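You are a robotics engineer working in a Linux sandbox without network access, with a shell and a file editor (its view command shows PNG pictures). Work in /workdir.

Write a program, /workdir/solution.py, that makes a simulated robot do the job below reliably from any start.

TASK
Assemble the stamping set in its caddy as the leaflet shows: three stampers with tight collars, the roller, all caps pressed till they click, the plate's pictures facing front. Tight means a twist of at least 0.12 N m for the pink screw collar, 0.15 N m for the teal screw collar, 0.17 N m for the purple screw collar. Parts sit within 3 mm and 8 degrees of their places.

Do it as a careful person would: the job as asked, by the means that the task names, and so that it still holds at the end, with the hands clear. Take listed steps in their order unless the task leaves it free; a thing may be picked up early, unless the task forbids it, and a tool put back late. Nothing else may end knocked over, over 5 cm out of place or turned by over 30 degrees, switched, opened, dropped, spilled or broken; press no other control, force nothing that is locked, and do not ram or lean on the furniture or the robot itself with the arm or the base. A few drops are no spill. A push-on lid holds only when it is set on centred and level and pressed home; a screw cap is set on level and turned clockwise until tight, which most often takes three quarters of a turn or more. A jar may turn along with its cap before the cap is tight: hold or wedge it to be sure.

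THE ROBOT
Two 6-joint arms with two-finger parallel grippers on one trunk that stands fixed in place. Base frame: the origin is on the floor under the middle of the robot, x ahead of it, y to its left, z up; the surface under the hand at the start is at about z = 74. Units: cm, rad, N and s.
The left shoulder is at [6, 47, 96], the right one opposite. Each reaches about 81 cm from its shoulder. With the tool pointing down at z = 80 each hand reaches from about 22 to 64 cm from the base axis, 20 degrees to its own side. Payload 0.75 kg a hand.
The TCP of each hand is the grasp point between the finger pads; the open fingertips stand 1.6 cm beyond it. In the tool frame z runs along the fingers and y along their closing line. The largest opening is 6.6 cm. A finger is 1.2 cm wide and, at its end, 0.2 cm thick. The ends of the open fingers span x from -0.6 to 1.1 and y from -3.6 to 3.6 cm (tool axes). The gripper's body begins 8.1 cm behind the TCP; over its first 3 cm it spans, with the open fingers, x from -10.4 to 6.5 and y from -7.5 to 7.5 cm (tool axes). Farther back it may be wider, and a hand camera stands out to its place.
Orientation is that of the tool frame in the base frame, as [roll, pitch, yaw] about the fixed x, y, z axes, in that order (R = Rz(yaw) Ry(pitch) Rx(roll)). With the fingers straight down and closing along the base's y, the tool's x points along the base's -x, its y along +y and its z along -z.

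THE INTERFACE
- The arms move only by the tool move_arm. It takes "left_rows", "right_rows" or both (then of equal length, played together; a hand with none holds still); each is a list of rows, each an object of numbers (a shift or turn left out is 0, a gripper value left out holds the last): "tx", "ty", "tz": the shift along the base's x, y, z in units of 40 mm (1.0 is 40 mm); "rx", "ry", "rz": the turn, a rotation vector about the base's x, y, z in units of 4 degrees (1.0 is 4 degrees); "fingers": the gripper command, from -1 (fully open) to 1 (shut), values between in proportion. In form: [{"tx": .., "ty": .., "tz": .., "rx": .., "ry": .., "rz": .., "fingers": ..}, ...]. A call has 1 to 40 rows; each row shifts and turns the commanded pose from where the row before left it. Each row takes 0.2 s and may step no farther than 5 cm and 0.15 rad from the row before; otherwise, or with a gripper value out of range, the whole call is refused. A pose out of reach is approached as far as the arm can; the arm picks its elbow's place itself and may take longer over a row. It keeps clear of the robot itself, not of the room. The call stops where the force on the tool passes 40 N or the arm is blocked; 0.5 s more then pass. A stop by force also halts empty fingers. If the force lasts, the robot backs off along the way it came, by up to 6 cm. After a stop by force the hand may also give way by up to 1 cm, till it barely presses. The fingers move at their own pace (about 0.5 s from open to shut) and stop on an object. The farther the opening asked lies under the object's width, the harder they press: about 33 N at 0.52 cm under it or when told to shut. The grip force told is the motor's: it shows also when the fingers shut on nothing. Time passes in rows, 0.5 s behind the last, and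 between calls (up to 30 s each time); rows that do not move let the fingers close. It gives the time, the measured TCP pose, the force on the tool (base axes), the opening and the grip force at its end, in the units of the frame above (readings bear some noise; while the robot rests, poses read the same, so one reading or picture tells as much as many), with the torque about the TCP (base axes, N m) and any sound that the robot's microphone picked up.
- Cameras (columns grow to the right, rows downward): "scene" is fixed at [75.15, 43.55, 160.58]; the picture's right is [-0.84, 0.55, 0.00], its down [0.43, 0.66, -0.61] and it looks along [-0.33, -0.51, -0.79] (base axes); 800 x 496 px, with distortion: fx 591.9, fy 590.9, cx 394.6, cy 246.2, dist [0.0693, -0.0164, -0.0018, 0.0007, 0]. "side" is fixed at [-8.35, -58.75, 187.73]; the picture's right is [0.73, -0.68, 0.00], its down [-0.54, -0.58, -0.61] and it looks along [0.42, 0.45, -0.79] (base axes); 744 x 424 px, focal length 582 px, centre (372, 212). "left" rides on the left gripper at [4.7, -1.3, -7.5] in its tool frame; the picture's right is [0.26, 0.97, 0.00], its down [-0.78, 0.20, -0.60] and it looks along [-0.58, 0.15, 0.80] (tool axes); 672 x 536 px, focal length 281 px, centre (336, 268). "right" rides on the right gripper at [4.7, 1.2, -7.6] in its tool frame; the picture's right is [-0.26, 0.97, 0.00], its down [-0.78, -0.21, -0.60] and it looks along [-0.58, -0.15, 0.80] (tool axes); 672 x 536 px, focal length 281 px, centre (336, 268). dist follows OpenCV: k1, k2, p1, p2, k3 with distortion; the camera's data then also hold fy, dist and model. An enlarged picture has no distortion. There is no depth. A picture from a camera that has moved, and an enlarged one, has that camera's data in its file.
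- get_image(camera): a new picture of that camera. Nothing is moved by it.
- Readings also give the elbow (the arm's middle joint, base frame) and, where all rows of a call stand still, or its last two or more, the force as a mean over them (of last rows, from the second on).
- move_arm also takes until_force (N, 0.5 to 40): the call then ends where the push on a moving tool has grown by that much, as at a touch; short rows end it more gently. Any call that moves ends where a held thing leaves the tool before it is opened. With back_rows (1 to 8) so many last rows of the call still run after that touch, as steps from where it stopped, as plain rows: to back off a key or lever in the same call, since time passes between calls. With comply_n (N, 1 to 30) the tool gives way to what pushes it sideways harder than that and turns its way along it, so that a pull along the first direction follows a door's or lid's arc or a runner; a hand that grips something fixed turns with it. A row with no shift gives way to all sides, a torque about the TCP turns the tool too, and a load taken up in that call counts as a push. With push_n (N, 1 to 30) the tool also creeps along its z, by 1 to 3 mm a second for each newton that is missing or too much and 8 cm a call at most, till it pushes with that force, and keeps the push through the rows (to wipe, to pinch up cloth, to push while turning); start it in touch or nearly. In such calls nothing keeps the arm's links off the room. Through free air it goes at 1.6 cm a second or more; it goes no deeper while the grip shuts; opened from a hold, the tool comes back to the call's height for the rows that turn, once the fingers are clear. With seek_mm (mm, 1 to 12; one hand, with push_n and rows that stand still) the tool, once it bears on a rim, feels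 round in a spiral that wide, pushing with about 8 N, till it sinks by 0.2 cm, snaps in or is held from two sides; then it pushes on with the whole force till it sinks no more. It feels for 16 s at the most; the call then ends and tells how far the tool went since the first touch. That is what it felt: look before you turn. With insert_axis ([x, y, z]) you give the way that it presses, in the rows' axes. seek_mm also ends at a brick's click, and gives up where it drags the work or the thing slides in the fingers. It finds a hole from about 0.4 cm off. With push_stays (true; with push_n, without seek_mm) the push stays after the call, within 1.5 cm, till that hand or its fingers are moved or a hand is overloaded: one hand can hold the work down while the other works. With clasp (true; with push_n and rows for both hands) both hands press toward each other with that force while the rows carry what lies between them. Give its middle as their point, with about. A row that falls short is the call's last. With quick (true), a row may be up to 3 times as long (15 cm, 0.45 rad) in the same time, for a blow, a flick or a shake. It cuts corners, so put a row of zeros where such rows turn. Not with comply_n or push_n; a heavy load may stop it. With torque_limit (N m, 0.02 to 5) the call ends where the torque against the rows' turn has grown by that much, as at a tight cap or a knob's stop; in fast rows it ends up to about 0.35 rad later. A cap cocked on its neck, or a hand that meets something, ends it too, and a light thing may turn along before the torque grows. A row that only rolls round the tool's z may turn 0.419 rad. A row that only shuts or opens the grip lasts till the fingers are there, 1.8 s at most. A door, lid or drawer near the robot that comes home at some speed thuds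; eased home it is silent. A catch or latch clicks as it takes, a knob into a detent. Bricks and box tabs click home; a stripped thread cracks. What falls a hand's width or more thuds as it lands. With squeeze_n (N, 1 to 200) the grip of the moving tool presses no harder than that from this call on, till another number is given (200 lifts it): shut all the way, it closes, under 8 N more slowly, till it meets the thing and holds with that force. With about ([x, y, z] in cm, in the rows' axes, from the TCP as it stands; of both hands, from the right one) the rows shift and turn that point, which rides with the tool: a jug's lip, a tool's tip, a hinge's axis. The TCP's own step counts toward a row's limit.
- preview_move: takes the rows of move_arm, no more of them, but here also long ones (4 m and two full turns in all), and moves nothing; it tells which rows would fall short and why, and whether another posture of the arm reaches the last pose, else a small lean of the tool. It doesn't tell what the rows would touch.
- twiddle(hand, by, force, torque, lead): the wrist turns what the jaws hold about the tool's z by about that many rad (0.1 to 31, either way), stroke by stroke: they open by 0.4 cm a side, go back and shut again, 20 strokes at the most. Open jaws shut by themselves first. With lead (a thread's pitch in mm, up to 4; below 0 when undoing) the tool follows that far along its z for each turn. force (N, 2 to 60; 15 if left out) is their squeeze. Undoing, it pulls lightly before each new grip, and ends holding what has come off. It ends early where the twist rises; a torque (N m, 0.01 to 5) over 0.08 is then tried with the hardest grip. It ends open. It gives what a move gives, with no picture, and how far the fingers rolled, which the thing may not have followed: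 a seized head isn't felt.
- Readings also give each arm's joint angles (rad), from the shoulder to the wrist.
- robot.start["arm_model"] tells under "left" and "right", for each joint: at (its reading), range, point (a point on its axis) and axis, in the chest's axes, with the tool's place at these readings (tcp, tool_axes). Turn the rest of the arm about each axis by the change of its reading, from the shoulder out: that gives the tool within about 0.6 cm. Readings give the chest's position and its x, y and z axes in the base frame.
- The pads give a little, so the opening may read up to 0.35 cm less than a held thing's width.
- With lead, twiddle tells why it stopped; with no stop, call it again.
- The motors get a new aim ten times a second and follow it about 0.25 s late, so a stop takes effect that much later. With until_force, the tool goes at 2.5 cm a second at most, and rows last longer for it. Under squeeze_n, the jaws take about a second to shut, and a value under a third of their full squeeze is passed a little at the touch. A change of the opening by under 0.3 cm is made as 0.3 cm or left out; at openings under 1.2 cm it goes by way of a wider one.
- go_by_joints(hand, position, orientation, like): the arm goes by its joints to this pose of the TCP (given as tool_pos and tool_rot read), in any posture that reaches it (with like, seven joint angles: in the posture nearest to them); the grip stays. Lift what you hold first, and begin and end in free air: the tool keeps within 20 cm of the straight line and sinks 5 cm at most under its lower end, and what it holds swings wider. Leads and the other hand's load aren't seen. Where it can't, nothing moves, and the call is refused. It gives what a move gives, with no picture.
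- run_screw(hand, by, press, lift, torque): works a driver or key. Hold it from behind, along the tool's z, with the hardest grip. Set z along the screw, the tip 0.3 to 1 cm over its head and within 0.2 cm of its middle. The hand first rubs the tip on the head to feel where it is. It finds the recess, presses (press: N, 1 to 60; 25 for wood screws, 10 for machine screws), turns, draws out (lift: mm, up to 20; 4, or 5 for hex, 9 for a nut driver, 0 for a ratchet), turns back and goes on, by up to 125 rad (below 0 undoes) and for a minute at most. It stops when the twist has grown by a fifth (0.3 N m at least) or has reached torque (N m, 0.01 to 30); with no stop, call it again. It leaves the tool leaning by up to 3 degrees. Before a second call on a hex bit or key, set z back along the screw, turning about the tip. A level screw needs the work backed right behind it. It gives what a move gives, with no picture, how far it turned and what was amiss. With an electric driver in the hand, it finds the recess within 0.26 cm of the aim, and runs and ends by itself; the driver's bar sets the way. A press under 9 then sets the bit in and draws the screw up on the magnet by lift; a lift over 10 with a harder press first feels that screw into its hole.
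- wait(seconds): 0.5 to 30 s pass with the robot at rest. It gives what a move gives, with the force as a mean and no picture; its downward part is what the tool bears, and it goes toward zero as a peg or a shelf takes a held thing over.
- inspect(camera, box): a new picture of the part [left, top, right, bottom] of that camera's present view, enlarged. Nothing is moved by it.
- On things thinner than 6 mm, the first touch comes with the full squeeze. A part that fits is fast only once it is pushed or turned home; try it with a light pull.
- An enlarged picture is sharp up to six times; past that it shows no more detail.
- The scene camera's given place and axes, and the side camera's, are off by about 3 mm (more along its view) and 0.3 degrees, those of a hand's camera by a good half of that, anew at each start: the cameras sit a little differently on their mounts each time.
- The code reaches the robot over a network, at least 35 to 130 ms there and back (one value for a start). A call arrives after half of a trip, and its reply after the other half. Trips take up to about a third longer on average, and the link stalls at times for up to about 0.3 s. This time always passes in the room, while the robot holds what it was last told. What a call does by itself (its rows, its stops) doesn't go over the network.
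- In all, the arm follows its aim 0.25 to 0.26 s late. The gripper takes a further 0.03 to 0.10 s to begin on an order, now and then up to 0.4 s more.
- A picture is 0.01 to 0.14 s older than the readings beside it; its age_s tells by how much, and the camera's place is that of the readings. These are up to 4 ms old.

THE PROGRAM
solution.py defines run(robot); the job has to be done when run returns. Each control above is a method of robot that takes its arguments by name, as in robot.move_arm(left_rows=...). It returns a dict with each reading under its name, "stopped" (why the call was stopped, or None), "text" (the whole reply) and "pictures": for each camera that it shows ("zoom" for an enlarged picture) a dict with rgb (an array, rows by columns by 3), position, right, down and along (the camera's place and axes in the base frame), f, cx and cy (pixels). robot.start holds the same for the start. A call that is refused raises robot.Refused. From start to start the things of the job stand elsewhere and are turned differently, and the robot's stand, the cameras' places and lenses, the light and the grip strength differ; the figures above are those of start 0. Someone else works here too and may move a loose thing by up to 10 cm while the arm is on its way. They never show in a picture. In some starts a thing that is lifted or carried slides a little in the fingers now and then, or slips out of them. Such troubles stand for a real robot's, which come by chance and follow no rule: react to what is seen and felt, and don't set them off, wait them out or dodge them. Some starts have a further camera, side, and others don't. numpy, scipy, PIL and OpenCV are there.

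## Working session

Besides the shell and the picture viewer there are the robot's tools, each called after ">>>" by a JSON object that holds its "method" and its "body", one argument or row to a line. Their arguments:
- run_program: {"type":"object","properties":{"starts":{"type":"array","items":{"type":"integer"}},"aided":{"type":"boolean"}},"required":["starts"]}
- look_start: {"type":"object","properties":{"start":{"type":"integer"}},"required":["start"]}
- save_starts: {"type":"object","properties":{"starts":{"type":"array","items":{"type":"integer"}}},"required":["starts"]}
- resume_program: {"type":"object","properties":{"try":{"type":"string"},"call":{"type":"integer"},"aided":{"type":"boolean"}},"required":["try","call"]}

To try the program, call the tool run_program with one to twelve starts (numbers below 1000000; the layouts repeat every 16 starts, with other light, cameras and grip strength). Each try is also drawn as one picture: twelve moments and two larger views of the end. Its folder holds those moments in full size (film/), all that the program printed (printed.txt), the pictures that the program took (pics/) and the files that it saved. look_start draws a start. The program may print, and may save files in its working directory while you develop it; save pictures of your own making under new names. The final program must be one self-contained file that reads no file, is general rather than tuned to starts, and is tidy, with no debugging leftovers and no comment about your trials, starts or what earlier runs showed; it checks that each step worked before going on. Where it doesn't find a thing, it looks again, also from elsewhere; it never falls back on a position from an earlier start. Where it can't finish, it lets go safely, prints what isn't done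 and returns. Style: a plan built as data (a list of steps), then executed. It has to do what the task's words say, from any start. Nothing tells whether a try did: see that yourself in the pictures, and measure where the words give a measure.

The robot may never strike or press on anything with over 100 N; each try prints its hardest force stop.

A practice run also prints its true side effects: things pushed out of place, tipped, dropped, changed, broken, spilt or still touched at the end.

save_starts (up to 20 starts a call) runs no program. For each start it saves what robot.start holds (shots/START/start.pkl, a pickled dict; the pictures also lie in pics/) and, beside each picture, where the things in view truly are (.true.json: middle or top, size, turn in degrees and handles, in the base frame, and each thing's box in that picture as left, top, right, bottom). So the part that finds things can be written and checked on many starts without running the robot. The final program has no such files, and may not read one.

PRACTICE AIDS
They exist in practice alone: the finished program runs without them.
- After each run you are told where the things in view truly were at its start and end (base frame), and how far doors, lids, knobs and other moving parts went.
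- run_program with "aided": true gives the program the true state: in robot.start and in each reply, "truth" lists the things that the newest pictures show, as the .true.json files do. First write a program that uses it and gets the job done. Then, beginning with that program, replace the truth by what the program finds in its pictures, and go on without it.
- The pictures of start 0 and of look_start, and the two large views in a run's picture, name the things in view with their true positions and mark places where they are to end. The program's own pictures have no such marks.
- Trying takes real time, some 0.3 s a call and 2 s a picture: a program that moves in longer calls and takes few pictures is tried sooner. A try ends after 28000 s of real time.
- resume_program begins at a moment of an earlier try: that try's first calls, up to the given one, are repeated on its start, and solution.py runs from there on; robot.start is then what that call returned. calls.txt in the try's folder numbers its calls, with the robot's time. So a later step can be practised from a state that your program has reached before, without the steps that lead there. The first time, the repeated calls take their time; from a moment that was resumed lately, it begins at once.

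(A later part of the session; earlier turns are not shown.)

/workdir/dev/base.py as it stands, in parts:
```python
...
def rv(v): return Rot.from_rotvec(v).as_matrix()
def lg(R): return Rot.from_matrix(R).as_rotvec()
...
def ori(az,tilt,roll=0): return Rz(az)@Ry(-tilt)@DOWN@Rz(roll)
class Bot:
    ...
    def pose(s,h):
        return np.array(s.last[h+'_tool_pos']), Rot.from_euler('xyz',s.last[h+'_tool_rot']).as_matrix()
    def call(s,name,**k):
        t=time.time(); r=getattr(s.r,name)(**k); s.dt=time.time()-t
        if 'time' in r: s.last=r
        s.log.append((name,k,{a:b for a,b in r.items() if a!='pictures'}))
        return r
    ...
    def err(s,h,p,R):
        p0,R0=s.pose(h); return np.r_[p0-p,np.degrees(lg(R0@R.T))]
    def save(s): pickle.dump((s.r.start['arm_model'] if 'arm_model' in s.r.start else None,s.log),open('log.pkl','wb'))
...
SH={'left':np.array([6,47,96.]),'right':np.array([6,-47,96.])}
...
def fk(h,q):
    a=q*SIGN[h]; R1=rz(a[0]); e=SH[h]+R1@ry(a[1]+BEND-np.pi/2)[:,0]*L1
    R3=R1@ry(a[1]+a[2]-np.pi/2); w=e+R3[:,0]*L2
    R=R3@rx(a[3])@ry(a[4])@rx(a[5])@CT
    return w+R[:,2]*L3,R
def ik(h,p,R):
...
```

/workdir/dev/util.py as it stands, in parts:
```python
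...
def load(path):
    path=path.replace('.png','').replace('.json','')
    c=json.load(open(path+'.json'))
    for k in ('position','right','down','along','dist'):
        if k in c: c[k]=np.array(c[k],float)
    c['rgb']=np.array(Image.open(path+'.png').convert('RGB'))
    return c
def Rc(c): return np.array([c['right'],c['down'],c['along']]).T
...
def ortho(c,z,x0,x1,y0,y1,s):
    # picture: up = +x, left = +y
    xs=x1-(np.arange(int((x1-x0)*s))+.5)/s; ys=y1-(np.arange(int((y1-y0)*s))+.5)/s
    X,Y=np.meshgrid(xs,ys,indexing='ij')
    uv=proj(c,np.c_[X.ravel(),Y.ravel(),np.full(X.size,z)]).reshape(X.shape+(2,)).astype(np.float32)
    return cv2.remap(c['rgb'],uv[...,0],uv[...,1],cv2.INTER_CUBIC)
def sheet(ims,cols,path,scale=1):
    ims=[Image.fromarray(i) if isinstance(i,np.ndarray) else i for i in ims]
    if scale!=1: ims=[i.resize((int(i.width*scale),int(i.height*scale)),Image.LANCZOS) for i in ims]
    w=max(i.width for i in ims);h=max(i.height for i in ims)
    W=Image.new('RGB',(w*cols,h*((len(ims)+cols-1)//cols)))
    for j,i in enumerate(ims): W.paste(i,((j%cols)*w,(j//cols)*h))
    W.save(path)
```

```bash
cd /workdir; cat >> dev/base.py <<'EOF'
class JBot(Bot):
    def __init__(s,robot):
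        super().__init__(robot); s.cmd={h:s.pose(h) for h in SH}; s.qc={h:ik(h,*s.cmd[h]) for h in SH}
    def q(s,h): return ik(h,*s.pose(h))
    def play(s,h,qs,f=None,**k):
        rows=[]
        for q in qs:
            p,R=fk(h,q); p0,R0=s.cmd[h]
            row=dict(zip(('tx','ty','tz','rx','ry','rz'),[float(x) for x in np.r_[(p-p0)/4,np.degrees(lg(R@R0.T))/4]]))
            if f is not None: row['fingers']=f
            rows.append(row); s.cmd[h]=(p,R); s.qc[h]=q
        r=s.call('move_arm',**{h+'_rows':rows},**k); s.log[-1][2]['qc']=s.qc[h]; s.log[-1][2]['h']=h; return r
    def line(s,h,p,R):
        p0,R0=s.cmd[h]; w=lg(R@R0.T); n=int(max(1,np.ceil(np.linalg.norm(p-p0)/3),np.ceil(np.linalg.norm(w)/.11)))
        return [ik(h,p0+(p-p0)*(i+1)/n,rv(w*(i+1)/n)@R0) for i in range(n)]
    def to(s,h,p,R,**k): return s.play(h,s.line(h,np.array(p,float),R),**k)
EOF
cat dev/base.py > solution.py; cat >> solution.py <<'EOF'
def run(robot):
    b=JBot(robot); t0=time.time()
    np.set_printoptions(precision=1,suppress=True,linewidth=220)
    b.to('right',(25,-38,108),ori(30,0))
    h='left'
    A=np.array([12,28,28,25,25,25])*1e-3
    for p,R in (((48,5,88),ori(-45,25)),((36,20,88),ori(-40,0))):
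        b.to(h,p,R); q0=b.qc[h].copy()
        for a in list(np.r_[0:1.3:.25,1:-1.3:-.25,-1:.3:.25]):
            b.play(h,[q0+a*A]); print('ramp %5.2f'%a,(b.qc[h]-q0)*1e3,(b.q(h)-q0)*1e3)
        for rep in range(4):
            sg=(-1)**rep
            b.play(h,[q0+sg*A*2]*2); b.play(h,[q0]); e0=(b.q(h)-q0)*1e3
            amps=[1,-.8,.6,-.4,.2,0] if rep<2 else [1,1,-.85,-.85,.7,.7,-.55,-.55,.4,.4,-.25,-.25,.1,0]
            b.play(h,[q0+sg*a*A for a in amps]); print('dither',rep,e0,(b.q(h)-q0)*1e3)
    amps=[1,1,-.85,-.85,.7,.7,-.55,-.55,.4,.4,-.25,-.25,.1,0]
    poses={'left':[((48,5,88),-45,25,0),((50,2,86),-45,35,0),((44,6,90),-45,10,0),((44,6,88),-45,10,60),((44,6,88),-45,10,-60),((48,3,88),-10,35,0),((48,3,88),-80,35,0),((52,0,88),-45,50,0),((40,10,96),-45,0,0),((36,8,92),-45,20,45),((52,12,90),-40,20,-45),((48,5,88),-45,25,0)],
           'right':[((48,-8,88),45,25,0),((50,-5,86),45,35,0),((44,-10,90),45,10,0),((44,-10,88),45,10,60),((44,-10,88),45,10,-60),((48,-6,88),10,35,0),((48,-6,88),80,35,0),((52,-3,88),45,50,0),((40,-14,96),45,0,0),((36,-12,92),45,20,45),((52,-16,92),40,20,-45),((48,-8,88),45,25,0)]}
    for h in poses:
        for p,az,t,ro in poses[h]:
            b.to(h,p,ori(az,t,ro)); q0=b.qc[h].copy()
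            b.play(h,[q0+a*A for a in amps]); print('pose',h,p,az,t,ro,(b.q(h)-q0)*1e3,b.err(h,np.array(p),ori(az,t,ro)))
            b.call('get_image',camera=h)
        if h=='left': b.to(h,(25,38,108),ori(-30,0))
    b.to('right',(25,-38,108),ori(30,0))
    for cam,boxes in (('scene',[[280,245,440,405],[210,165,370,290],[370,200,440,270],[200,150,600,496]]),('side',[[360,190,460,280],[240,130,530,380],[420,55,640,275]])):
        for bx in boxes: b.call('inspect',camera=cam,box=bx)
    print(time.time()-t0)
    b.save()
EOF
```

```text
(no output)
```

>>> {"method": "run_program", "body": {
  "starts": [0]
}}

```text
start 0: the program crashed; ended at 23 s after 25 calls; force stops 0; side effects: none; picture: runs/004_start0/film.png
truly, at the start (base frame, cm): pink stamper barrel middle [60.6, 13.7, 77.4], turned 76.0 degrees; small jelly head middle [37.6, 31.9, 74.9], turned 161.0 degrees; teal stamper barrel middle [65.4, 3.9, 76.6], turned -69.0 degrees; medium jelly head middle [35.2, 5.4, 76.0], turned -17.0 degrees; purple stamper barrel middle [36.9, 21.2, 77.4], turned 19.0 degrees; large jelly head middle [44.8, 18.8, 76.0], turned -59.0 degrees; roller handle middle [64.6, -21.8, 79.8], turned 109.0 degrees; refill roll middle [51.7, -29.2, 77.2], turned -90.0 degrees; winter picture plate middle [37.4, -11.5, 77.8], turned -90.0 degrees; pink screw collar middle [59.0, -21.0, 75.6], turned -90.0 degrees; pink dust cap middle [37.3, -29.5, 75.8], turned -90.0 degrees; teal screw collar middle [44.5, -29.5, 75.6], turned -90.0 degrees; teal dust cap middle [37.0, -1.5, 75.8], turned -145.0 degrees; purple screw collar middle [44.5, -21.2, 75.6], turned -90.0 degrees; purple dust cap middle [36.3, 11.6, 75.8], turned -37.0 degrees; yellow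 end cap middle [51.7, -21.2, 75.4], turned -90.0 degrees
truly, at the end (base frame, cm): pink stamper barrel middle [60.6, 13.7, 77.4], turned 76.0 degrees; small jelly head middle [37.6, 31.9, 74.9], turned 161.0 degrees; teal stamper barrel middle [65.4, 3.9, 76.6], turned -69.0 degrees; medium jelly head middle [35.2, 5.4, 76.0], turned -17.0 degrees; purple stamper barrel middle [36.9, 21.2, 77.4], turned 19.0 degrees; large jelly head middle [44.8, 18.8, 76.0], turned -59.0 degrees; roller handle middle [64.6, -21.8, 79.8], turned 109.0 degrees; refill roll middle [51.7, -29.2, 77.2], turned -90.0 degrees; winter picture plate middle [37.4, -11.5, 77.8], turned -90.0 degrees; pink screw collar middle [59.0, -21.0, 75.6], turned -90.0 degrees; pink dust cap middle [37.3, -29.5, 75.8], turned -90.0 degrees; teal screw collar middle [44.5, -29.5, 75.6], turned -90.0 degrees; teal dust cap middle [37.0, -1.5, 75.8], turned -145.0 degrees; purple screw collar middle [44.5, -21.2, 75.6], turned -90.0 degrees; purple dust cap middle [36.3, 11.6, 75.8], turned -37.0 degrees; yellow end cap middle [51.7, -21.2, 75.4], turned -90.0 degrees
[ 6.  14.  14.  12.5 12.5 12.5] [ -5.1  -0.1  24.7  39.4  13.8 -19.5]
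ramp  0.75 [ 9.  21.  21.  18.8 18.8 18.8] [ -3.8   4.1  38.2  43.   16.8 -10.4]
ramp  1.00 [12. 28. 28. 25. 25. 25.] [ -1.6  10.9  39.9  50.2  24.2 -10.1]
ramp  1.25 [15.  35.  35.  31.2 31.2 31.2] [ 4.5 20.  45.5 56.6 32.7  2.1]
ramp  1.00 [12. 28. 28. 25. 25. 25.] [ 4.4 20.4 43.7 50.6 34.1  4.3]
ramp  0.75 [ 9.  21.  21.  18.8 18.8 18.8] [ 4.5 21.3 41.7 43.7 21.8 -2.7]
ramp  0.50 [ 6.  14.  14.  12.5 12.5 12.5] [  0.2  21.1  33.6  43.9  20.7 -17.4]
ramp  0.25 [3.  7.  7.  6.2 6.2 6.2] [ -0.1  19.7  24.6  34.   15.2 -15.7]
ramp  0.00 [0. 0. 0. 0. 0. 0.] [ -3.9  18.3  18.8  23.    8.4 -18.1]
ramp -0.25 [-3.  -7.  -7.  -6.2 -6.2 -6.2] [ -8.4  11.1  13.9  25.1  -2.3 -33.9]
ramp -0.50 [ -6.  -14.  -14.  -12.5 -12.5 -12.5] [-11.7   7.7   0.8  24.6  -2.7 -47.3]
ramp -0.75 [ -9.  -21.  -21.  -18.8 -18.8 -18.8] [-13.7   2.5 -10.4  14.3  -5.8 -48.8]
ramp -1.00 [-12. -28. -28. -25. -25. -25.] [-17.3  -3.7 -15.5  12.3 -17.6 -52. ]
ramp -1.25 [-15.  -35.  -35.  -31.2 -31.2 -31.2] [-17.6 -10.5 -23.9   2.8 -19.  -57.4]
ramp -1.00 [-12. -28. -28. -25. -25. -25.] [-17.6 -14.  -25.9   2.7 -16.3 -47.6]
ramp -0.75 [ -9.  -21.  -21.  -18.8 -18.8 -18.8] [-15.6 -14.1 -15.4   4.4 -16.6 -46.3]
ramp -0.50 [ -6.  -14.  -14.  -12.5 -12.5 -12.5] [-15.1 -14.9  -0.4  15.5 -10.3 -40. ]
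ramp -0.25 [-3.  -7.  -7.  -6.2 -6.2 -6.2] [-11.8 -14.4   0.4  18.8  -6.4 -39.4]
ramp  0.00 [0. 0. 0. 0. 0. 0.] [ -7.2 -13.6   9.7  19.6   0.5 -25.1]
ramp  0.25 [3.  7.  7.  6.2 6.2 6.2] [ -6.8 -10.2  23.6  35.2   4.2 -21.2]
Traceback (most recent call last):
  File "solution.py", line 89, in run
    b.play(h,[q0+sg*A*2]*2); b.play(h,[q0]); e0=(b.q(h)-q0)*1e3
    ~~~~~~^^^^^^^^^^^^^^^^^
  File "solution.py", line 72, in play
    r=s.call('move_arm',**{h+'_rows':rows},**k); s.log[-1][2]['qc']=s.qc[h]; s.log[-1][2]['h']=h; return r
  File "solution.py", line 16, in call
    t=time.time(); r=getattr(s.r,name)(**k); s.dt=time.time()-t
                     ~~~~~~~~~~~~~~~~~^^^^^
Refused: row 1 steps farther than a row can; nothing moved
```

```bash
cd /workdir; cat runs/004_start0/printed.txt | cut -c1-150
```

```text
ramp  0.00 [0. 0. 0. 0. 0. 0.] [-11.1 -15.5  15.2  31.5   1.  -28. ]
ramp  0.25 [3.  7.  7.  6.2 6.2 6.2] [-10.7  -5.3  16.1  38.2   6.9 -25.8]
ramp  0.50 [ 6.  14.  14.  12.5 12.5 12.5] [ -5.1  -0.1  24.7  39.4  13.8 -19.5]
ramp  0.75 [ 9.  21.  21.  18.8 18.8 18.8] [ -3.8   4.1  38.2  43.   16.8 -10.4]
ramp  1.00 [12. 28. 28. 25. 25. 25.] [ -1.6  10.9  39.9  50.2  24.2 -10.1]
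ramp  1.25 [15.  35.  35.  31.2 31.2 31.2] [ 4.5 20.  45.5 56.6 32.7  2.1]
ramp  1.00 [12. 28. 28. 25. 25. 25.] [ 4.4 20.4 43.7 50.6 34.1  4.3]
ramp  0.75 [ 9.  21.  21.  18.8 18.8 18.8] [ 4.5 21.3 41.7 43.7 21.8 -2.7]
ramp  0.50 [ 6.  14.  14.  12.5 12.5 12.5] [  0.2  21.1  33.6  43.9  20.7 -17.4]
ramp  0.25 [3.  7.  7.  6.2 6.2 6.2] [ -0.1  19.7  24.6  34.   15.2 -15.7]
ramp  0.00 [0. 0. 0. 0. 0. 0.] [ -3.9  18.3  18.8  23.    8.4 -18.1]
ramp -0.25 [-3.  -7.  -7.  -6.2 -6.2 -6.2] [ -8.4  11.1  13.9  25.1  -2.3 -33.9]
ramp -0.50 [ -6.  -14.  -14.  -12.5 -12.5 -12.5] [-11.7   7.7   0.8  24.6  -2.7 -47.3]
ramp -0.75 [ -9.  -21.  -21.  -18.8 -18.8 -18.8] [-13.7   2.5 -10.4  14.3  -5.8 -48.8]
ramp -1.00 [-12. -28. -28. -25. -25. -25.] [-17.3  -3.7 -15.5  12.3 -17.6 -52. ]
ramp -1.25 [-15.  -35.  -35.  -31.2 -31.2 -31.2] [-17.6 -10.5 -23.9   2.8 -19.  -57.4]
ramp -1.00 [-12. -28. -28. -25. -25. -25.] [-17.6 -14.  -25.9   2.7 -16.3 -47.6]
ramp -0.75 [ -9.  -21.  -21.  -18.8 -18.8 -18.8] [-15.6 -14.1 -15.4   4.4 -16.6 -46.3]
ramp -0.50 [ -6.  -14.  -14.  -12.5 -12.5 -12.5] [-15.1 -14.9  -0.4  15.5 -10.3 -40. ]
ramp -0.25 [-3.  -7.  -7.  -6.2 -6.2 -6.2] [-11.8 -14.4   0.4  18.8  -6.4 -39.4]
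ramp  0.00 [0. 0. 0. 0. 0. 0.] [ -7.2 -13.6   9.7  19.6   0.5 -25.1]
ramp  0.25 [3.  7.  7.  6.2 6.2 6.2] [ -6.8 -10.2  23.6  35.2   4.2 -21.2]
Traceback (most recent call last):
  File "solution.py", line 89, in run
    b.play(h,[q0+sg*A*2]*2); b.play(h,[q0]); e0=(b.q(h)-q0)*1e3
    ~~~~~~^^^^^^^^^^^^^^^^^
  File "solution.py", line 72, in play
    r=s.call('move_arm',**{h+'_rows':rows},**k); s.log[-1][2]['qc']=s.qc[h]; s.log[-1][2]['h']=h; return r
  File "solution.py", line 16, in call
    t=time.time(); r=getattr(s.r,name)(**k); s.dt=time.time()-t
                     ~~~~~~~~~~~~~~~~~^^^^^
Refused: row 1 steps farther than a row can; nothing moved
```

```bash
cd /workdir; cat >> dev/base.py <<'EOF'
    def sync(s,h,p,R):
        r=s.call('go_by_joints',hand=h,position=[float(x) for x in p],orientation=[float(x) for x in Rot.from_matrix(R).as_euler('xyz')])
        s.cmd[h]=(np.array(p,float),R); s.qc[h]=ik(h,*s.cmd[h]); s.log[-1][2]['qc']=s.qc[h]; s.log[-1][2]['h']=h; return r
EOF
cat dev/base.py > solution.py; cat >> solution.py <<'EOF'
def run(robot):
    b=JBot(robot); t0=time.time()
    np.set_printoptions(precision=1,suppress=True,linewidth=220)
    r=b.sync('right',(25,-38,108),ori(30,0)); print(r['time'],(b.q('right')-b.qc['right'])*1e3)
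    h='left'
    A=np.array([8,28,-16,12,-12,12])*1e-3
    for p,R in (((48,5,88),ori(-45,25)),((36,20,88),ori(-40,0))):
        r=b.sync(h,p,R); q0=b.qc[h].copy(); print('sync',r['time'],(b.q(h)-q0)*1e3)
        for a in [0,.5,1,1.5,1,.5,0,-.5,-1,-1.5,-1,-.5,0]:
            b.play(h,[q0+a*A]); print('ramp %5.2f'%a,(b.q(h)-b.qc[h])*1e3)
        for rep in range(4):
            sg=(-1)**rep
            b.play(h,[q0+sg*A*2]*2); b.play(h,[q0]); e0=(b.q(h)-q0)*1e3
            amps=[1,-.8,.6,-.4,.2,0] if rep<2 else [1,1,-.85,-.85,.7,.7,-.55,-.55,.4,.4,-.25,-.25,.1,0]
            b.play(h,[q0+sg*a*A for a in amps]); print('dither',rep,e0,(b.q(h)-q0)*1e3)
    amps=[1,1,-.85,-.85,.7,.7,-.55,-.55,.4,.4,-.25,-.25,.1,0]
    poses={'left':[((48,5,88),-45,25,0),((50,2,86),-45,35,0),((44,6,90),-45,10,0),((44,6,88),-45,10,60),((44,6,88),-45,10,-60),((48,3,88),-10,35,0),((48,3,88),-80,35,0),((52,0,88),-45,50,0),((40,10,96),-45,0,0),((36,8,92),-45,20,45),((52,12,90),-40,20,-45),((48,5,88),-45,25,0)],
           'right':[((48,-8,88),45,25,0),((50,-5,86),45,35,0),((44,-10,90),45,10,0),((44,-10,88),45,10,60),((44,-10,88),45,10,-60),((48,-6,88),10,35,0),((48,-6,88),80,35,0),((52,-3,88),45,50,0),((40,-14,96),45,0,0),((36,-12,92),45,20,45),((52,-16,92),40,20,-45),((48,-8,88),45,25,0)]}
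    for h in poses:
        for p,az,t,ro in poses[h]:
            b.to(h,p,ori(az,t,ro)); q0=b.qc[h].copy(); e0=(b.q(h)-q0)*1e3
            b.play(h,[q0+a*A for a in amps]); print('pose',h[0],e0,(b.q(h)-q0)*1e3)
            b.call('get_image',camera=h)
        if h=='left': b.to(h,(25,38,108),ori(-30,0))
    b.to('right',(25,-38,108),ori(30,0))
    for cam,boxes in (('scene',[[280,245,440,405],[210,165,370,290],[370,200,440,270],[200,150,600,496]]),('side',[[360,190,460,280],[240,130,530,380],[420,55,640,275]])):
        for bx in boxes: b.call('inspect',camera=cam,box=bx)
    print(time.time()-t0)
    b.save()
EOF
```

```text
(no output)
```

>>> {"method": "run_program", "body": {
  "starts": [0]
}}

```text
start 0: the program ran to its end; ended at 216 s after 134 calls; force stops 0; side effects: none; picture: runs/005_start0/film.png
truly, at the start (base frame, cm): pink stamper barrel middle [60.6, 13.7, 77.4], turned 76.0 degrees; small jelly head middle [37.6, 31.9, 74.9], turned 161.0 degrees; teal stamper barrel middle [65.4, 3.9, 76.6], turned -69.0 degrees; medium jelly head middle [35.2, 5.4, 76.0], turned -17.0 degrees; purple stamper barrel middle [36.9, 21.2, 77.4], turned 19.0 degrees; large jelly head middle [44.8, 18.8, 76.0], turned -59.0 degrees; roller handle middle [64.6, -21.8, 79.8], turned 109.0 degrees; refill roll middle [51.7, -29.2, 77.2], turned -90.0 degrees; winter picture plate middle [37.4, -11.5, 77.8], turned -90.0 degrees; pink screw collar middle [59.0, -21.0, 75.6], turned -90.0 degrees; pink dust cap middle [37.3, -29.5, 75.8], turned -90.0 degrees; teal screw collar middle [44.5, -29.5, 75.6], turned -90.0 degrees; teal dust cap middle [37.0, -1.5, 75.8], turned -145.0 degrees; purple screw collar middle [44.5, -21.2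, 75.6], turned -90.0 degrees; purple dust cap middle [36.3, 11.6, 75.8], turned -37.0 degrees; yellow end cap middle [51.7, -21.2, 75.4], turned -90.0 degrees
truly, at the end (base frame, cm): pink stamper barrel middle [60.6, 13.7, 77.4], turned 76.0 degrees; small jelly head middle [37.6, 31.9, 74.9], turned 161.0 degrees; teal stamper barrel middle [65.4, 3.9, 76.6], turned -69.0 degrees; medium jelly head middle [35.2, 5.4, 76.0], turned -17.0 degrees; purple stamper barrel middle [36.9, 21.2, 77.4], turned 19.0 degrees; large jelly head middle [44.8, 18.8, 76.0], turned -59.0 degrees; roller handle middle [64.6, -21.8, 79.8], turned 109.0 degrees; refill roll middle [51.7, -29.2, 77.2], turned -90.0 degrees; winter picture plate middle [37.4, -11.5, 77.8], turned -90.0 degrees; pink screw collar middle [59.0, -21.0, 75.6], turned -90.0 degrees; pink dust cap middle [37.3, -29.5, 75.8], turned -90.0 degrees; teal screw collar middle [44.5, -29.5, 75.6], turned -90.0 degrees; teal dust cap middle [37.0, -1.5, 75.8], turned -145.0 degrees; purple screw collar middle [44.5, -21.2, 75.6], turned -90.0 degrees; purple dust cap middle [36.3, 11.6, 75.8], turned -37.0 degrees; yellow end cap middle [51.7, -21.2, 75.4], turned -90.0 degrees
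8  4.5 -0.5]
ramp  1.00 [-0.5  4.  10.1 -5.3  8.7  2.6]
ramp  1.50 [ 0.1  5.9  9.  -7.6  6.6  3.3]
ramp  1.00 [-1.3 19.6  1.6  4.2  3.2  0. ]
ramp  0.50 [-1.6 28.5  3.1  3.2 -1.8 -1.8]
ramp  0.00 [-1.7 30.4 -2.4  7.6  3.8 -6. ]
ramp -0.50 [-0.8 27.1  1.6  7.3 -2.7 -0.9]
ramp -1.00 [ 2.6 30.5 -3.8  0.5  1.5  3.8]
ramp -1.50 [-1.5 27.6 -2.1  5.   2.7 -1.7]
ramp -1.00 [-5.4 13.7  6.1  0.3  8.4 -4.2]
ramp -0.50 [-2.2  5.6  7.1 -5.6  8.5 -3. ]
ramp  0.00 [ 0.6  6.1  9.7 -6.7  7.4  2.4]
dither 0 [ 4.  25.9  5.4  3.  -7.3  6. ] [ 0.5 18.7  5.2  0.6  7.1 -0.2]
dither 1 [-0.9  1.2 14.9 -5.8  3.1 -4.5] [-1.6 12.8  7.3 -3.3  2.   1.6]
dither 2 [ 1.8 23.9  0.3  1.7 -1.2  2.5] [-0.1 14.8  7.3 -0.8  3.9  0.8]
dither 3 [-2.2  2.7 12.2  0.2  4.1 -3.8] [ 1.2 11.9 11.1  0.2  0.1 -0.4]
pose l [-1.3  7.7 13.5 -3.6  9.1  4.9] [-0.7 28.8 10.  -5.7 -3.5  5.1]
pose l [-0.3  2.9 10.7 -0.6 12.3 -0.6] [-0.1 21.1 13.  -7.8  4.9  8.3]
pose l [ 0.4 36.5 15.1 -3.  -6.   1.7] [ 2.  24.9  2.6  1.   0.9  5.6]
pose l [ 0.1  9.4  1.3 -0.9  1.4  1.1] [ 1.3 28.8  8.3 -2.3 -3.4  6.5]
pose l [ 0.4 28.7  4.8  2.   1.6 -7.6] [ 0.7 21.3 11.5  1.2  2.4 -2.1]
pose l [-4.7  5.6  6.8  9.3  1.8 -6.2] [ 1.  26.2  1.8  2.9  5.8  2.2]
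pose l [ 2.4  8.3 12.9 -6.3 -2.2  9.1] [ 2.3 21.3 13.8 -4.  -2.3  0.8]
pose l [-0.6 10.3  3.7  9.4 12.6 -6.9] [ 1.  23.3  9.6 -8.6  5.9  5.9]
pose l [-3.9 33.2  3.6 -2.   3.3 -1.9] [-0.9 19.1  5.8  1.6  3.   0.7]
pose l [-2.2 35.9 -5.1 -1.   9.2  4.4] [-1.6 27.4 -2.8  3.6  7.  -5.4]
pose l [-1.7  7.4 17.2  0.4 -6.7 -3.8] [ 1.9 24.5 -1.7 -0.8 10.4  3.1]
pose l [-1.4  7.1 10.2 -0.8  5.1  5.6] [ 4.3 19.2 15.4 -2.9 -1.2  3. ]
pose r [-3.   1.6 18.4 -0.3 11.3  0.6] [ 1.9 21.6  7.4 -3.7  0.2  3.8]
pose r [ 2.1 -1.   8.8 -7.4  4.9  5.5] [-3.3 19.1 10.6  4.2 -6.7 -2.2]
pose r [ 0.  36.3  7.5  1.9  1.7  0.8] [ 0.9 17.6 11.8 -1.  -4.9  1.1]
pose r [ 0.7  4.2  8.   2.7 -0.9 -6.4] [ 2.7 17.5 11.9  0.7  0.9 -0.3]
pose r [ 0.3 17.4  8.1  2.7 -2.1  1.2] [ 0.6 19.6  3.9 -1.3  4.1  3.8]
pose r [-1.6  6.7 19.8  1.3 -5.9  3.6] [-1.7 24.2  4.9  4.3  3.  -6.3]
pose r [-0.2  6.2 17.7 -4.7 -5.7 -0.6] [ 0.2 22.4  8.8 -5.4 -2.8  0.9]
pose r [-2.3  9.3 -0.6 12.3 12.4 -9.4] [-0.5 22.5 12.3 -8.5  1.7  6.5]
pose r [ 0.2 29.7 15.3  1.2 -5.   3.8] [ 1.3 19.4  5.7 -4.   2.9  3.7]
pose r [-0.1 27.5  1.5  4.4  5.4  0. ] [ 3.2 17.1  4.6 -1.2  3.4  3. ]
pose r [-0.4  9.8  8.  -2.9  4.7  5.7] [ 0.8 23.2  8.  -5.3  0.2  2.1]
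pose r [ 1.6  3.4  1.5 -1.7  7.4 -1.2] [ 1.3 20.3 10.2 -5.8  0.6  8.5]
96.00153136253357
```

```bash
cd /workdir; head -32 runs/005_start0/printed.txt | cut -c1-150
```

```text
1.6 [-2.2 14.5 -2.8  0.2  5.4 -2.1]
sync 3.4 [-0.5  6.3  2.8  2.   5.2  3.5]
ramp  0.00 [-0.5  6.6  3.   2.   4.7  3.5]
ramp  0.50 [ 0.4  9.3  9.6 -3.8  7.4  1.8]
ramp  1.00 [-0.6  3.  18.7 -1.3 -2.6 -1.2]
ramp  1.50 [ 0.8  8.   7.3 -8.   3.7  5.6]
ramp  1.00 [ 1.5 22.8 -2.1  5.5  5.3 -3.1]
ramp  0.50 [-1.1 37.4  1.4  3.  -0.6  0.2]
ramp  0.00 [ 1.2 35.5  8.2  2.9 -5.3  1.7]
ramp -0.50 [-0.2 37.4  5.6  2.9 -4.6 -2.3]
ramp -1.00 [ 4.  35.2  7.9 -2.2 -7.   4.3]
ramp -1.50 [ 1.9 39.6 -1.7  4.   4.1  2.5]
ramp -1.00 [ 1.3 24.3  7.8 -3.   9.9  1.2]
ramp -0.50 [-2.2 10.4  9.  -2.9 11.8 -4.7]
ramp  0.00 [-2.5  5.7 13.9 -2.4  8.8 -2.7]
dither 0 [ 0.7 36.9  7.2  7.8 -8.7 -0.5] [ 1.4 26.3  8.7  2.6  5.4 -5.3]
dither 1 [ 3.4  3.  22.1 -0.1 -0.7 -3.4] [-2.6 13.2 10.   6.7 -1.9 -7.2]
dither 2 [-0.5 34.   9.2  4.4 -8.9  2.7] [-1.3 19.8 19.1  0.2 -7.6 -4.3]
dither 3 [-0.6 -1.6 27.2 -2.3 -1.3 -7.3] [ 3.1 24.8 -0.2 -3.9  4.8  0.8]
sync 33.1 [ 2.7 30.3 -0.8  0.5 -3.5 -1. ]
ramp  0.00 [ 2.6 30.2 -0.2  0.5 -1.   0.9]
ramp  0.50 [-0.4 16.2  8.2 -2.8  4.5 -0.5]
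ramp  1.00 [-0.5  4.  10.1 -5.3  8.7  2.6]
ramp  1.50 [ 0.1  5.9  9.  -7.6  6.6  3.3]
ramp  1.00 [-1.3 19.6  1.6  4.2  3.2  0. ]
ramp  0.50 [-1.6 28.5  3.1  3.2 -1.8 -1.8]
ramp  0.00 [-1.7 30.4 -2.4  7.6  3.8 -6. ]
ramp -0.50 [-0.8 27.1  1.6  7.3 -2.7 -0.9]
ramp -1.00 [ 2.6 30.5 -3.8  0.5  1.5  3.8]
ramp -1.50 [-1.5 27.6 -2.1  5.   2.7 -1.7]
ramp -1.00 [-5.4 13.7  6.1  0.3  8.4 -4.2]
ramp -0.50 [-2.2  5.6  7.1 -5.6  8.5 -3. ]
```

```bash
cd /workdir/dev; ls ../runs/005_start0/pics/*.png | tr '\n' ' ' | sed 's#../runs/005_start0/pics/##g'; python3 -c "
from util import *
fs=sorted(glob.glob('../runs/005_start0/pics/*_left.png'))[1:]+sorted(glob.glob('../runs/005_start0/pics/*_right.png'))[1:]
sheet([load(fs[i])['rgb'] for i in (0,2,3,7,12,15)],3,'../tmp/a.png',0.8)
"
```

```text
000_left.png 000_right.png 000_scene.png 000_side.png 068_left.png 071_left.png 075_left.png 079_left.png 083_left.png 087_left.png 091_left.png 095_left.png 099_left.png 103_left.png 107_left.png 110_left.png 115_right.png 119_right.png 123_right.png 126_right.png 130_right.png 134_right.png 137_right.png 141_right.png 144_right.png 148_right.png 151_right.png 155_right.png 157_zoom.png 158_zoom.png 159_zoom.png 160_zoom.png 161_zoom.png 162_zoom.png 163_zoom.png 
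```

View /workdir/tmp/a.png

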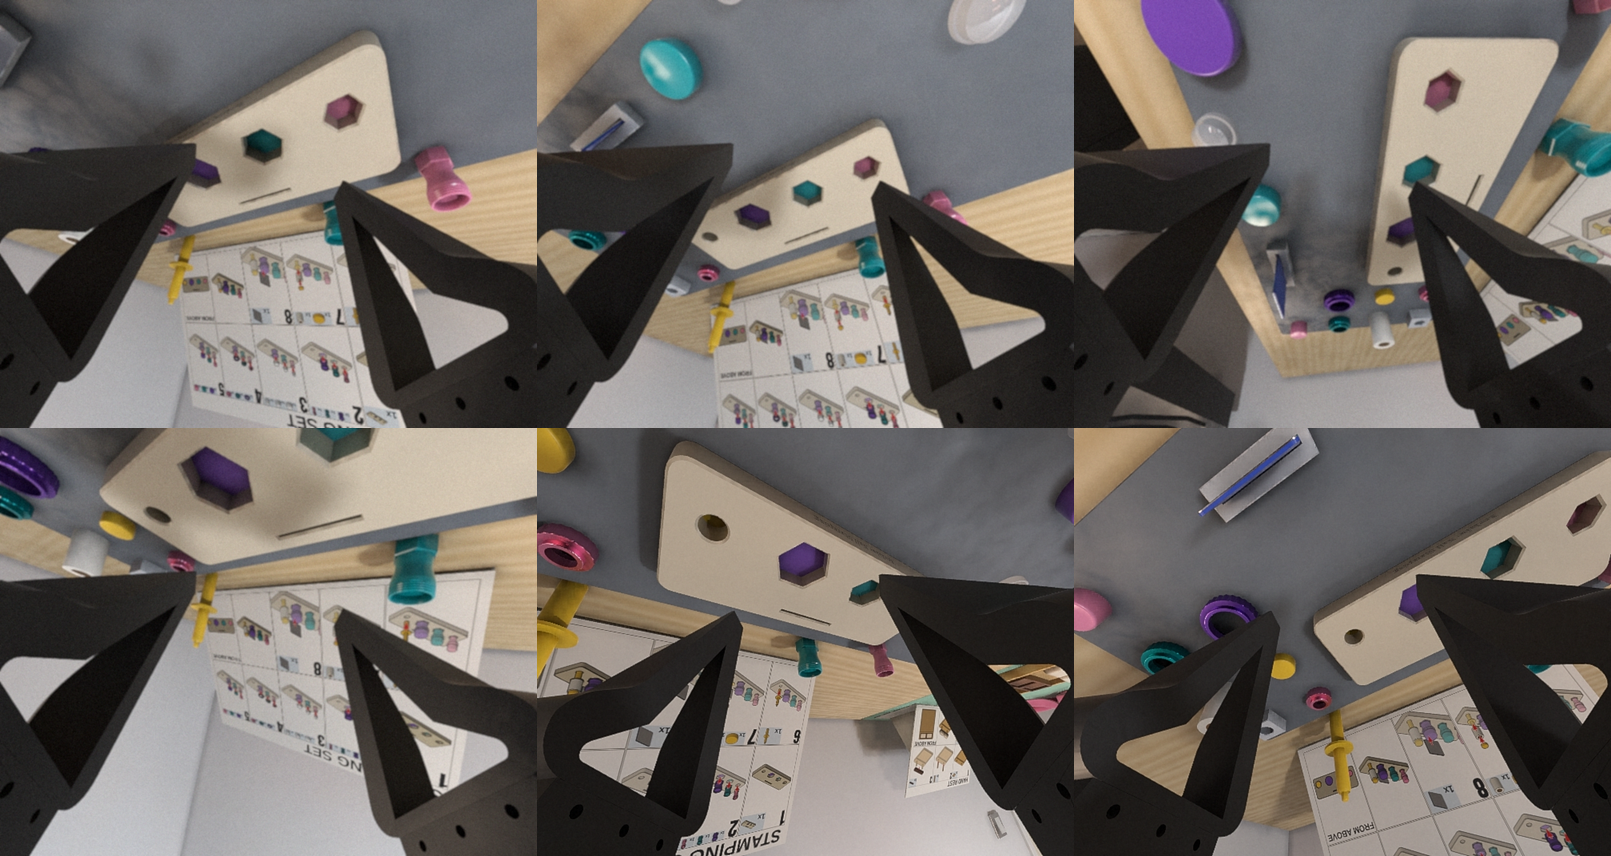

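```bash
cd /workdir/dev; cat >> util.py <<'EOF'
def grid(im,x0,x1,y0,y1,s,step=1):
    im=im.copy()
    for x in np.arange(np.ceil(x0),x1,step):
        v=int((x1-x)*s); cv2.line(im,(0,v),(12,v),(255,255,0),1); cv2.putText(im,'%g'%x,(14,v+4),0,.35,(255,255,0),1)
    for y in np.arange(np.ceil(y0),y1,step):
        u=int((y1-y)*s); cv2.line(im,(u,0),(u,12),(255,255,0),1); cv2.putText(im,'%g'%y,(u-6,24),0,.35,(255,255,0),1)
    return im
EOF
python3 -c "
from util import *
p='../runs/005_start0/pics/'
a=(48,62,-17,13,50)
sheet([grid(ortho(load(p+k),76.5,*a),*a) for k in ('157_zoom',)],1,'../tmp/a.png')
a=(30,90,-40,35,12)
sheet([grid(ortho(load(p+k),74.8,*a),*a,5) for k in ('160_zoom','162_zoom')],2,'../tmp/b.png')
"
```

```text
(no output)
```

View /workdir/tmp/a.png

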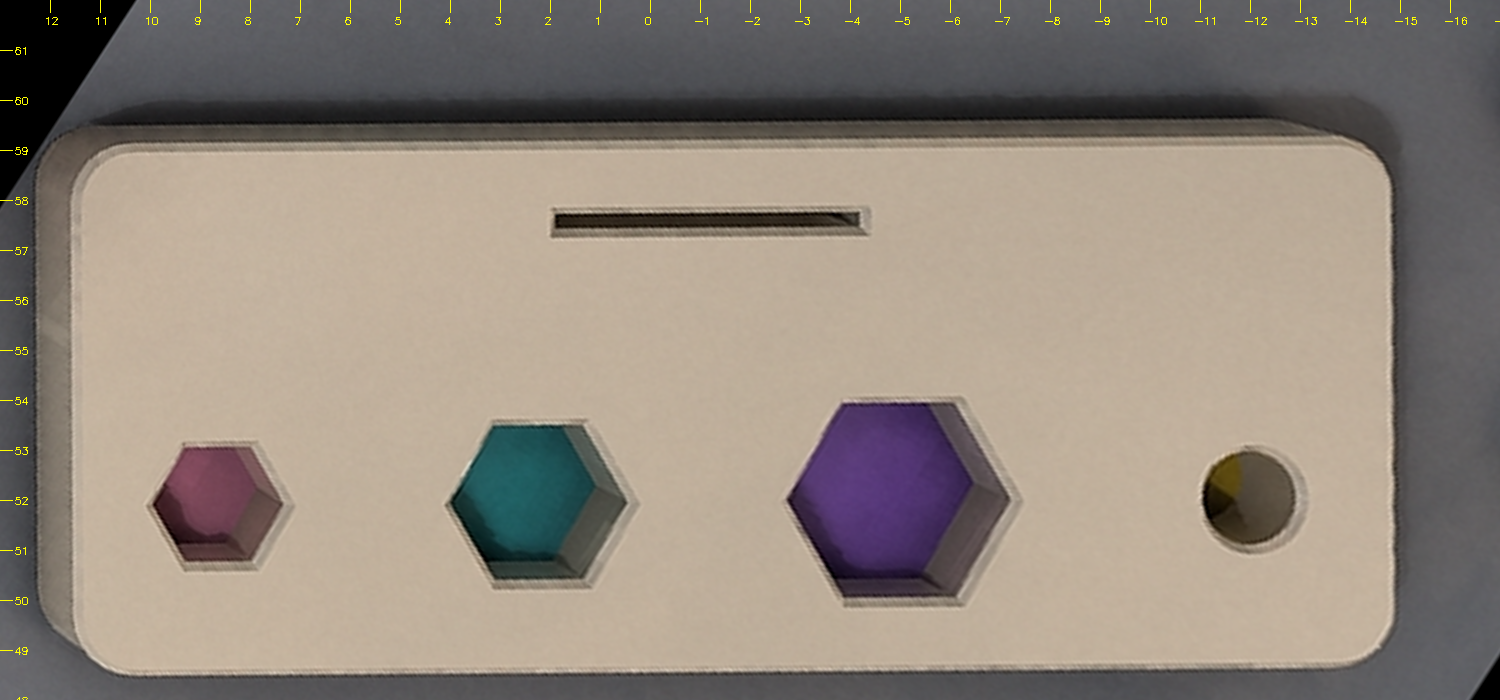

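View /workdir/tmp/b.png

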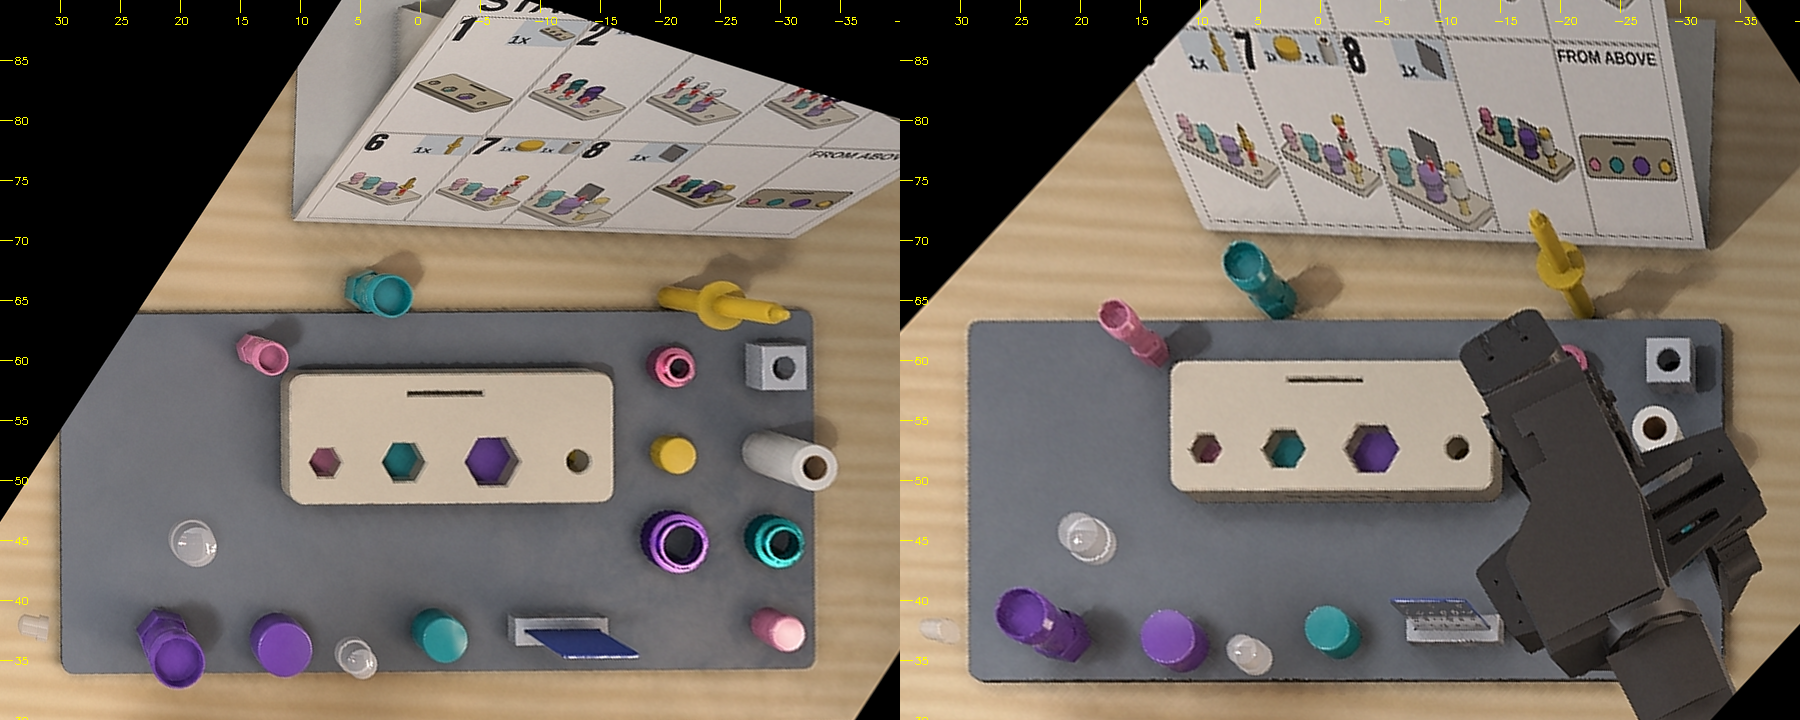

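```bash
cd /workdir/dev; cat > cal1.py <<'EOF'
from util import *; from base import *
from scipy.ndimage import map_coordinates, gaussian_filter
from scipy.optimize import least_squares
G0=dict(L=26.3,W=10.5,H=2.2,rc=1.3,ch=.1,sx=-1.9,y0=10.25,y1=3.85,y2=-3.35,y3=-10.35,a0=1.17,a1=1.56,a2=1.96,r3=.93,tx=3.75,ty=.45,tl=3.06,tw=.16)
def loop(g):
    """points on lower chamfer edge: P, tangent T, outward wall normal N (horizontal)"""
    out=[]
    def seg(a,b,n,k,tag):
        a=np.array(a,float);b=np.array(b,float)
        for s in np.linspace(.12,.88,k) if tag!='out' else np.linspace(0,1,k): out.append((a+(b-a)*s,(b-a)/np.linalg.norm(b-a),np.array(n,float),tag))
    W,L,rc=g['W']/2,g['L']/2,g['rc']
    for s in (-1,1):
        seg((s*W,-L+rc),(s*W,L-rc),(s,0),30,'out'); seg((-W+rc,s*L),(W-rc,s*L),(0,s),14,'out')
    for i in range(3):
        c=np.array([g['sx'],g['y%d'%i]]);a=g['a%d'%i]
        for k in range(6):
            n=np.array([np.cos(k*np.pi/3),np.sin(k*np.pi/3)]);t=np.array([-n[1],n[0]])
            seg(c+n*a-t*a*.577,c+n*a+t*a*.577,-n,4,'hex')
    for k in range(14):
        n=np.array([np.cos(k*np.pi/7),np.sin(k*np.pi/7)]); out.append((np.array([g['sx'],g['y3']])+n*g['r3'],np.array([-n[1],n[0]]),-n,'hole'))
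    for s in (-1,1):
        seg((g['tx']+s*g['tw'],g['ty']-g['tl']),(g['tx']+s*g['tw'],g['ty']+g['tl']),(-s,0),8,'slot')
        seg((g['tx']-g['tw'],g['ty']+s*g['tl']),(g['tx']+g['tw'],g['ty']+s*g['tl']),(0,-s),2,'slot')
    P=np.array([np.r_[o[0],0] for o in out]);T=np.array([np.r_[o[1],0] for o in out]);N=np.array([np.r_[o[2],0] for o in out])
    return P,T,N,np.array([o[3] for o in out])
ORG=np.array([53.5,-2,77.])
def pts(g,C):
    P,T,N,tag=loop(g); P=P+ORG; v=C-P
    vis=((N+[0,0,1])*v).sum(1)>0
    P=np.where(vis[:,None],P-[0,0,g['ch']],P-N*g['ch'])
    return P,T,N,tag
def moved(c,x):
    d=dict(c); R=rv(x[3:])@Rc(c); d['right'],d['down'],d['along']=R.T; d['position']=c['position']+x[:3]; return d
def pr(c,P):
    Pc=(P-c['position'])@Rc(c); z=np.maximum(Pc[:,2],.1); return np.c_[Pc[:,0]/z*c['f']+c['cx'],Pc[:,1]/z*c['f']+c['cy']]
def prep(c):
    c['f32']=cv2.GaussianBlur(c['rgb'].astype(np.float32),(0,0),.8)
    c['dark']=cv2.dilate(cv2.morphologyEx((c['f32'].max(2)<62).astype(np.uint8),cv2.MORPH_OPEN,np.ones((5,5))),np.ones((1,1)))
    n,l,st,_=cv2.connectedComponentsWithStats(c['dark']); c['dark']=cv2.dilate(np.isin(l,[i for i in range(1,n) if st[i,4]>6000]).astype(np.uint8),np.ones((11,11)))
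def samp(im,uv): return cv2.remap(im,uv[...,0].astype(np.float32),uv[...,1].astype(np.float32),cv2.INTER_LINEAR,borderMode=cv2.BORDER_REPLICATE)
def match(c,g,rng):
    P,T,N,tag=pts(g,c['position']); uv=pr(c,P); t=pr(c,P+T*.01)-uv; t/=np.linalg.norm(t,axis=1)[:,None]
    n=np.c_[-t[:,1],t[:,0]]; n*=np.sign(((pr(c,P+N*.01)-uv)*n).sum(1))[:,None]
    s=np.arange(-rng-1,rng+1.1,.5); L=samp(c['f32'].mean(2),uv[:,None]+s[None,:,None]*n[:,None])
    gr=(L[:,:-2]-L[:,2:])/(L[:,:-2]+L[:,2:]+30); s=s[1:-1]
    k=np.argmax((gr*np.exp(-.5*(s/rng)**2))[:,1:-1],1)+1; i=np.arange(len(k)); a,b,d=gr[i,k-1],gr[i,k],gr[i,k+1]
    off=s[k]+.25*np.clip((a-d)/np.minimum(a-2*b+d,-1e-6),-1,1); e=uv+off[:,None]*n
    h,w=c['dark'].shape
    ok=(b>.015)&(e[:,0]>3)&(e[:,0]<w-4)&(e[:,1]>3)&(e[:,1]<h-4)&(samp(c['dark'],e[None])[0]==0)
    return ok,e,n
def fit(c,g,x,rngs):
    for rng in rngs:
        ok,e,n=match(moved(c,x),g,rng); P=pts(g,moved(c,x)['position'])[0]
        f=lambda y: np.r_[((pr(moved(c,y),P)-e)*n).sum(1)[ok],y[:3]/2,y[3:]/.2]
        r=least_squares(f,x,loss='cauchy',f_scale=max(rng/4,.5)); x=r.x
    return x,np.mean(np.abs(r.fun[:-6])<1),ok.sum()
def coarse(c,g):
    im=c['f32']; m=((im[...,0]>130)&(im[...,0]>im[...,2]*1.08)&(im[...,0]<im[...,2]*1.42)&(im[...,1]>im[...,2])).astype(np.float32)*2-1; m[c['dark']>0]=0; m=cv2.GaussianBlur(m,(0,0),3)
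    P,T,N,tag=loop(g); P=P+ORG; ins=P-N*.4; out=(P+N*np.where(tag=='out',1.3,.5)[:,None])[tag!='slot']; best=(-1e9,)
    rg=np.radians(np.arange(-8,8.1,1.33))
    for a in rg:
      for b in rg:
        for d in rg:
            x=np.array([0,0,0,a,b,d]); cc=moved(c,x); uv=pr(cc,np.r_[ins,out]).astype(np.float32)
            v=cv2.remap(m,uv[None,:,0],uv[None,:,1],1)[0]; s=v[:len(ins)].sum()-v[len(ins):].sum()
            if s>best[0]: best=(s,x)
    return best[1]
def draw(c,g):
    im=c['rgb'].copy()
    for u in pr(c,pts(g,c['position'])[0]): cv2.circle(im,tuple(int(v*16) for v in np.clip(u,-1e3,1e4)),16,(0,255,0),-1,cv2.LINE_AA,4)
    return im
if __name__=='__main__':
    fs=sorted(glob.glob('../runs/005_start0/pics/*_left.png'))[1:]+sorted(glob.glob('../runs/005_start0/pics/*_right.png'))[1:]
    cs=[load(f) for f in fs]+[load('../runs/005_start0/pics/%d_zoom'%k) for k in (157,160,161,162)]; X=[]
    for c in cs:
        prep(c); x,q,n=fit(c,G0,coarse(c,G0) if c['f']<300 else np.zeros(6),[14,10,7,5,3,2,2]); X.append(x); print(x[:3],np.degrees(x[3:]),'%.2f'%q,n)
    pickle.dump(X,open('../tmp/X.pkl','wb'))
    sheet([draw(moved(c,x),G0) for c,x in zip(cs,X)][:24],6,'../tmp/a.png',.42)
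EOF
python3 cal1.py
```

```text
[ 0.48 -0.05  0.4 ] [1.68 1.91 0.27] 0.80 134
[ 0.34 -0.06  0.24] [1.58 1.8  0.16] 0.76 139
[0.58 0.02 0.32] [1.8  1.22 0.27] 0.82 175
[0.49 0.01 0.22] [1.68 1.12 0.37] 0.78 141
[0.59 0.54 0.07] [ 0.77  1.25 -0.27] 0.72 109
[ 0.54 -0.07  0.27] [1.48 0.63 1.04] 0.73 181
[ 0.25 -0.08  0.09] [ 1.35  1.58 -0.72] 0.72 151
[ 0.28 -0.09  0.03] [ 1.46  1.51 -0.15] 0.69 121
[0.9  0.03 0.21] [1.71 1.24 0.32] 0.78 179
[ 0.69 -0.31  0.01] [1.57 0.76 0.44] 0.66 162
[ 0.77 -0.18  0.29] [1.76 2.71 0.42] 0.72 126
[ 0.49 -0.05  0.4 ] [1.68 1.89 0.25] 0.79 136
[ 0.13 -0.57 -0.28] [0.26 0.2  0.51] 0.85 130
[ 0.21 -0.69 -0.14] [0.26 0.47 0.35] 0.79 145
[ 0.28 -0.44 -0.01] [0.21 0.88 0.65] 0.89 177
[ 0.12 -0.69 -0.12] [0.77 0.65 0.94] 0.81 124
[ 0.36 -0.52 -0.15] [0.46 0.79 0.61] 0.86 121
[ 0.09 -0.58 -0.21] [-0.42  0.64  0.23] 0.81 181
[ 0.51 -0.53  0.18] [0.31 1.29 0.33] 0.79 154
[ 0.31 -0.59 -0.  ] [-0.43  0.97 -0.05] 0.77 128
[ 0.51 -0.46  0.29] [0.34 1.66 0.71] 0.96 180
[ 0.3  -0.39 -0.03] [-0.13  0.84  0.43] 0.96 113
[ 0.2  -0.33 -0.2 ] [0.37 0.58 0.54] 0.95 178
[ 0.13 -0.54 -0.29] [0.17 0.19 0.44] 0.86 128
[-0.99  0.2  -1.12] [-0.79 -0.33 -0.17] 0.70 194
[-0.69 -0.03 -0.9 ] [-0.57 -0.15 -0.18] 0.98 194
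[ 1.7  -1.05 -0.38] [0.59 0.59 0.18] 0.75 173
[ 2.1  -0.42  0.64] [0.24 0.96 0.01] 0.96 189
```

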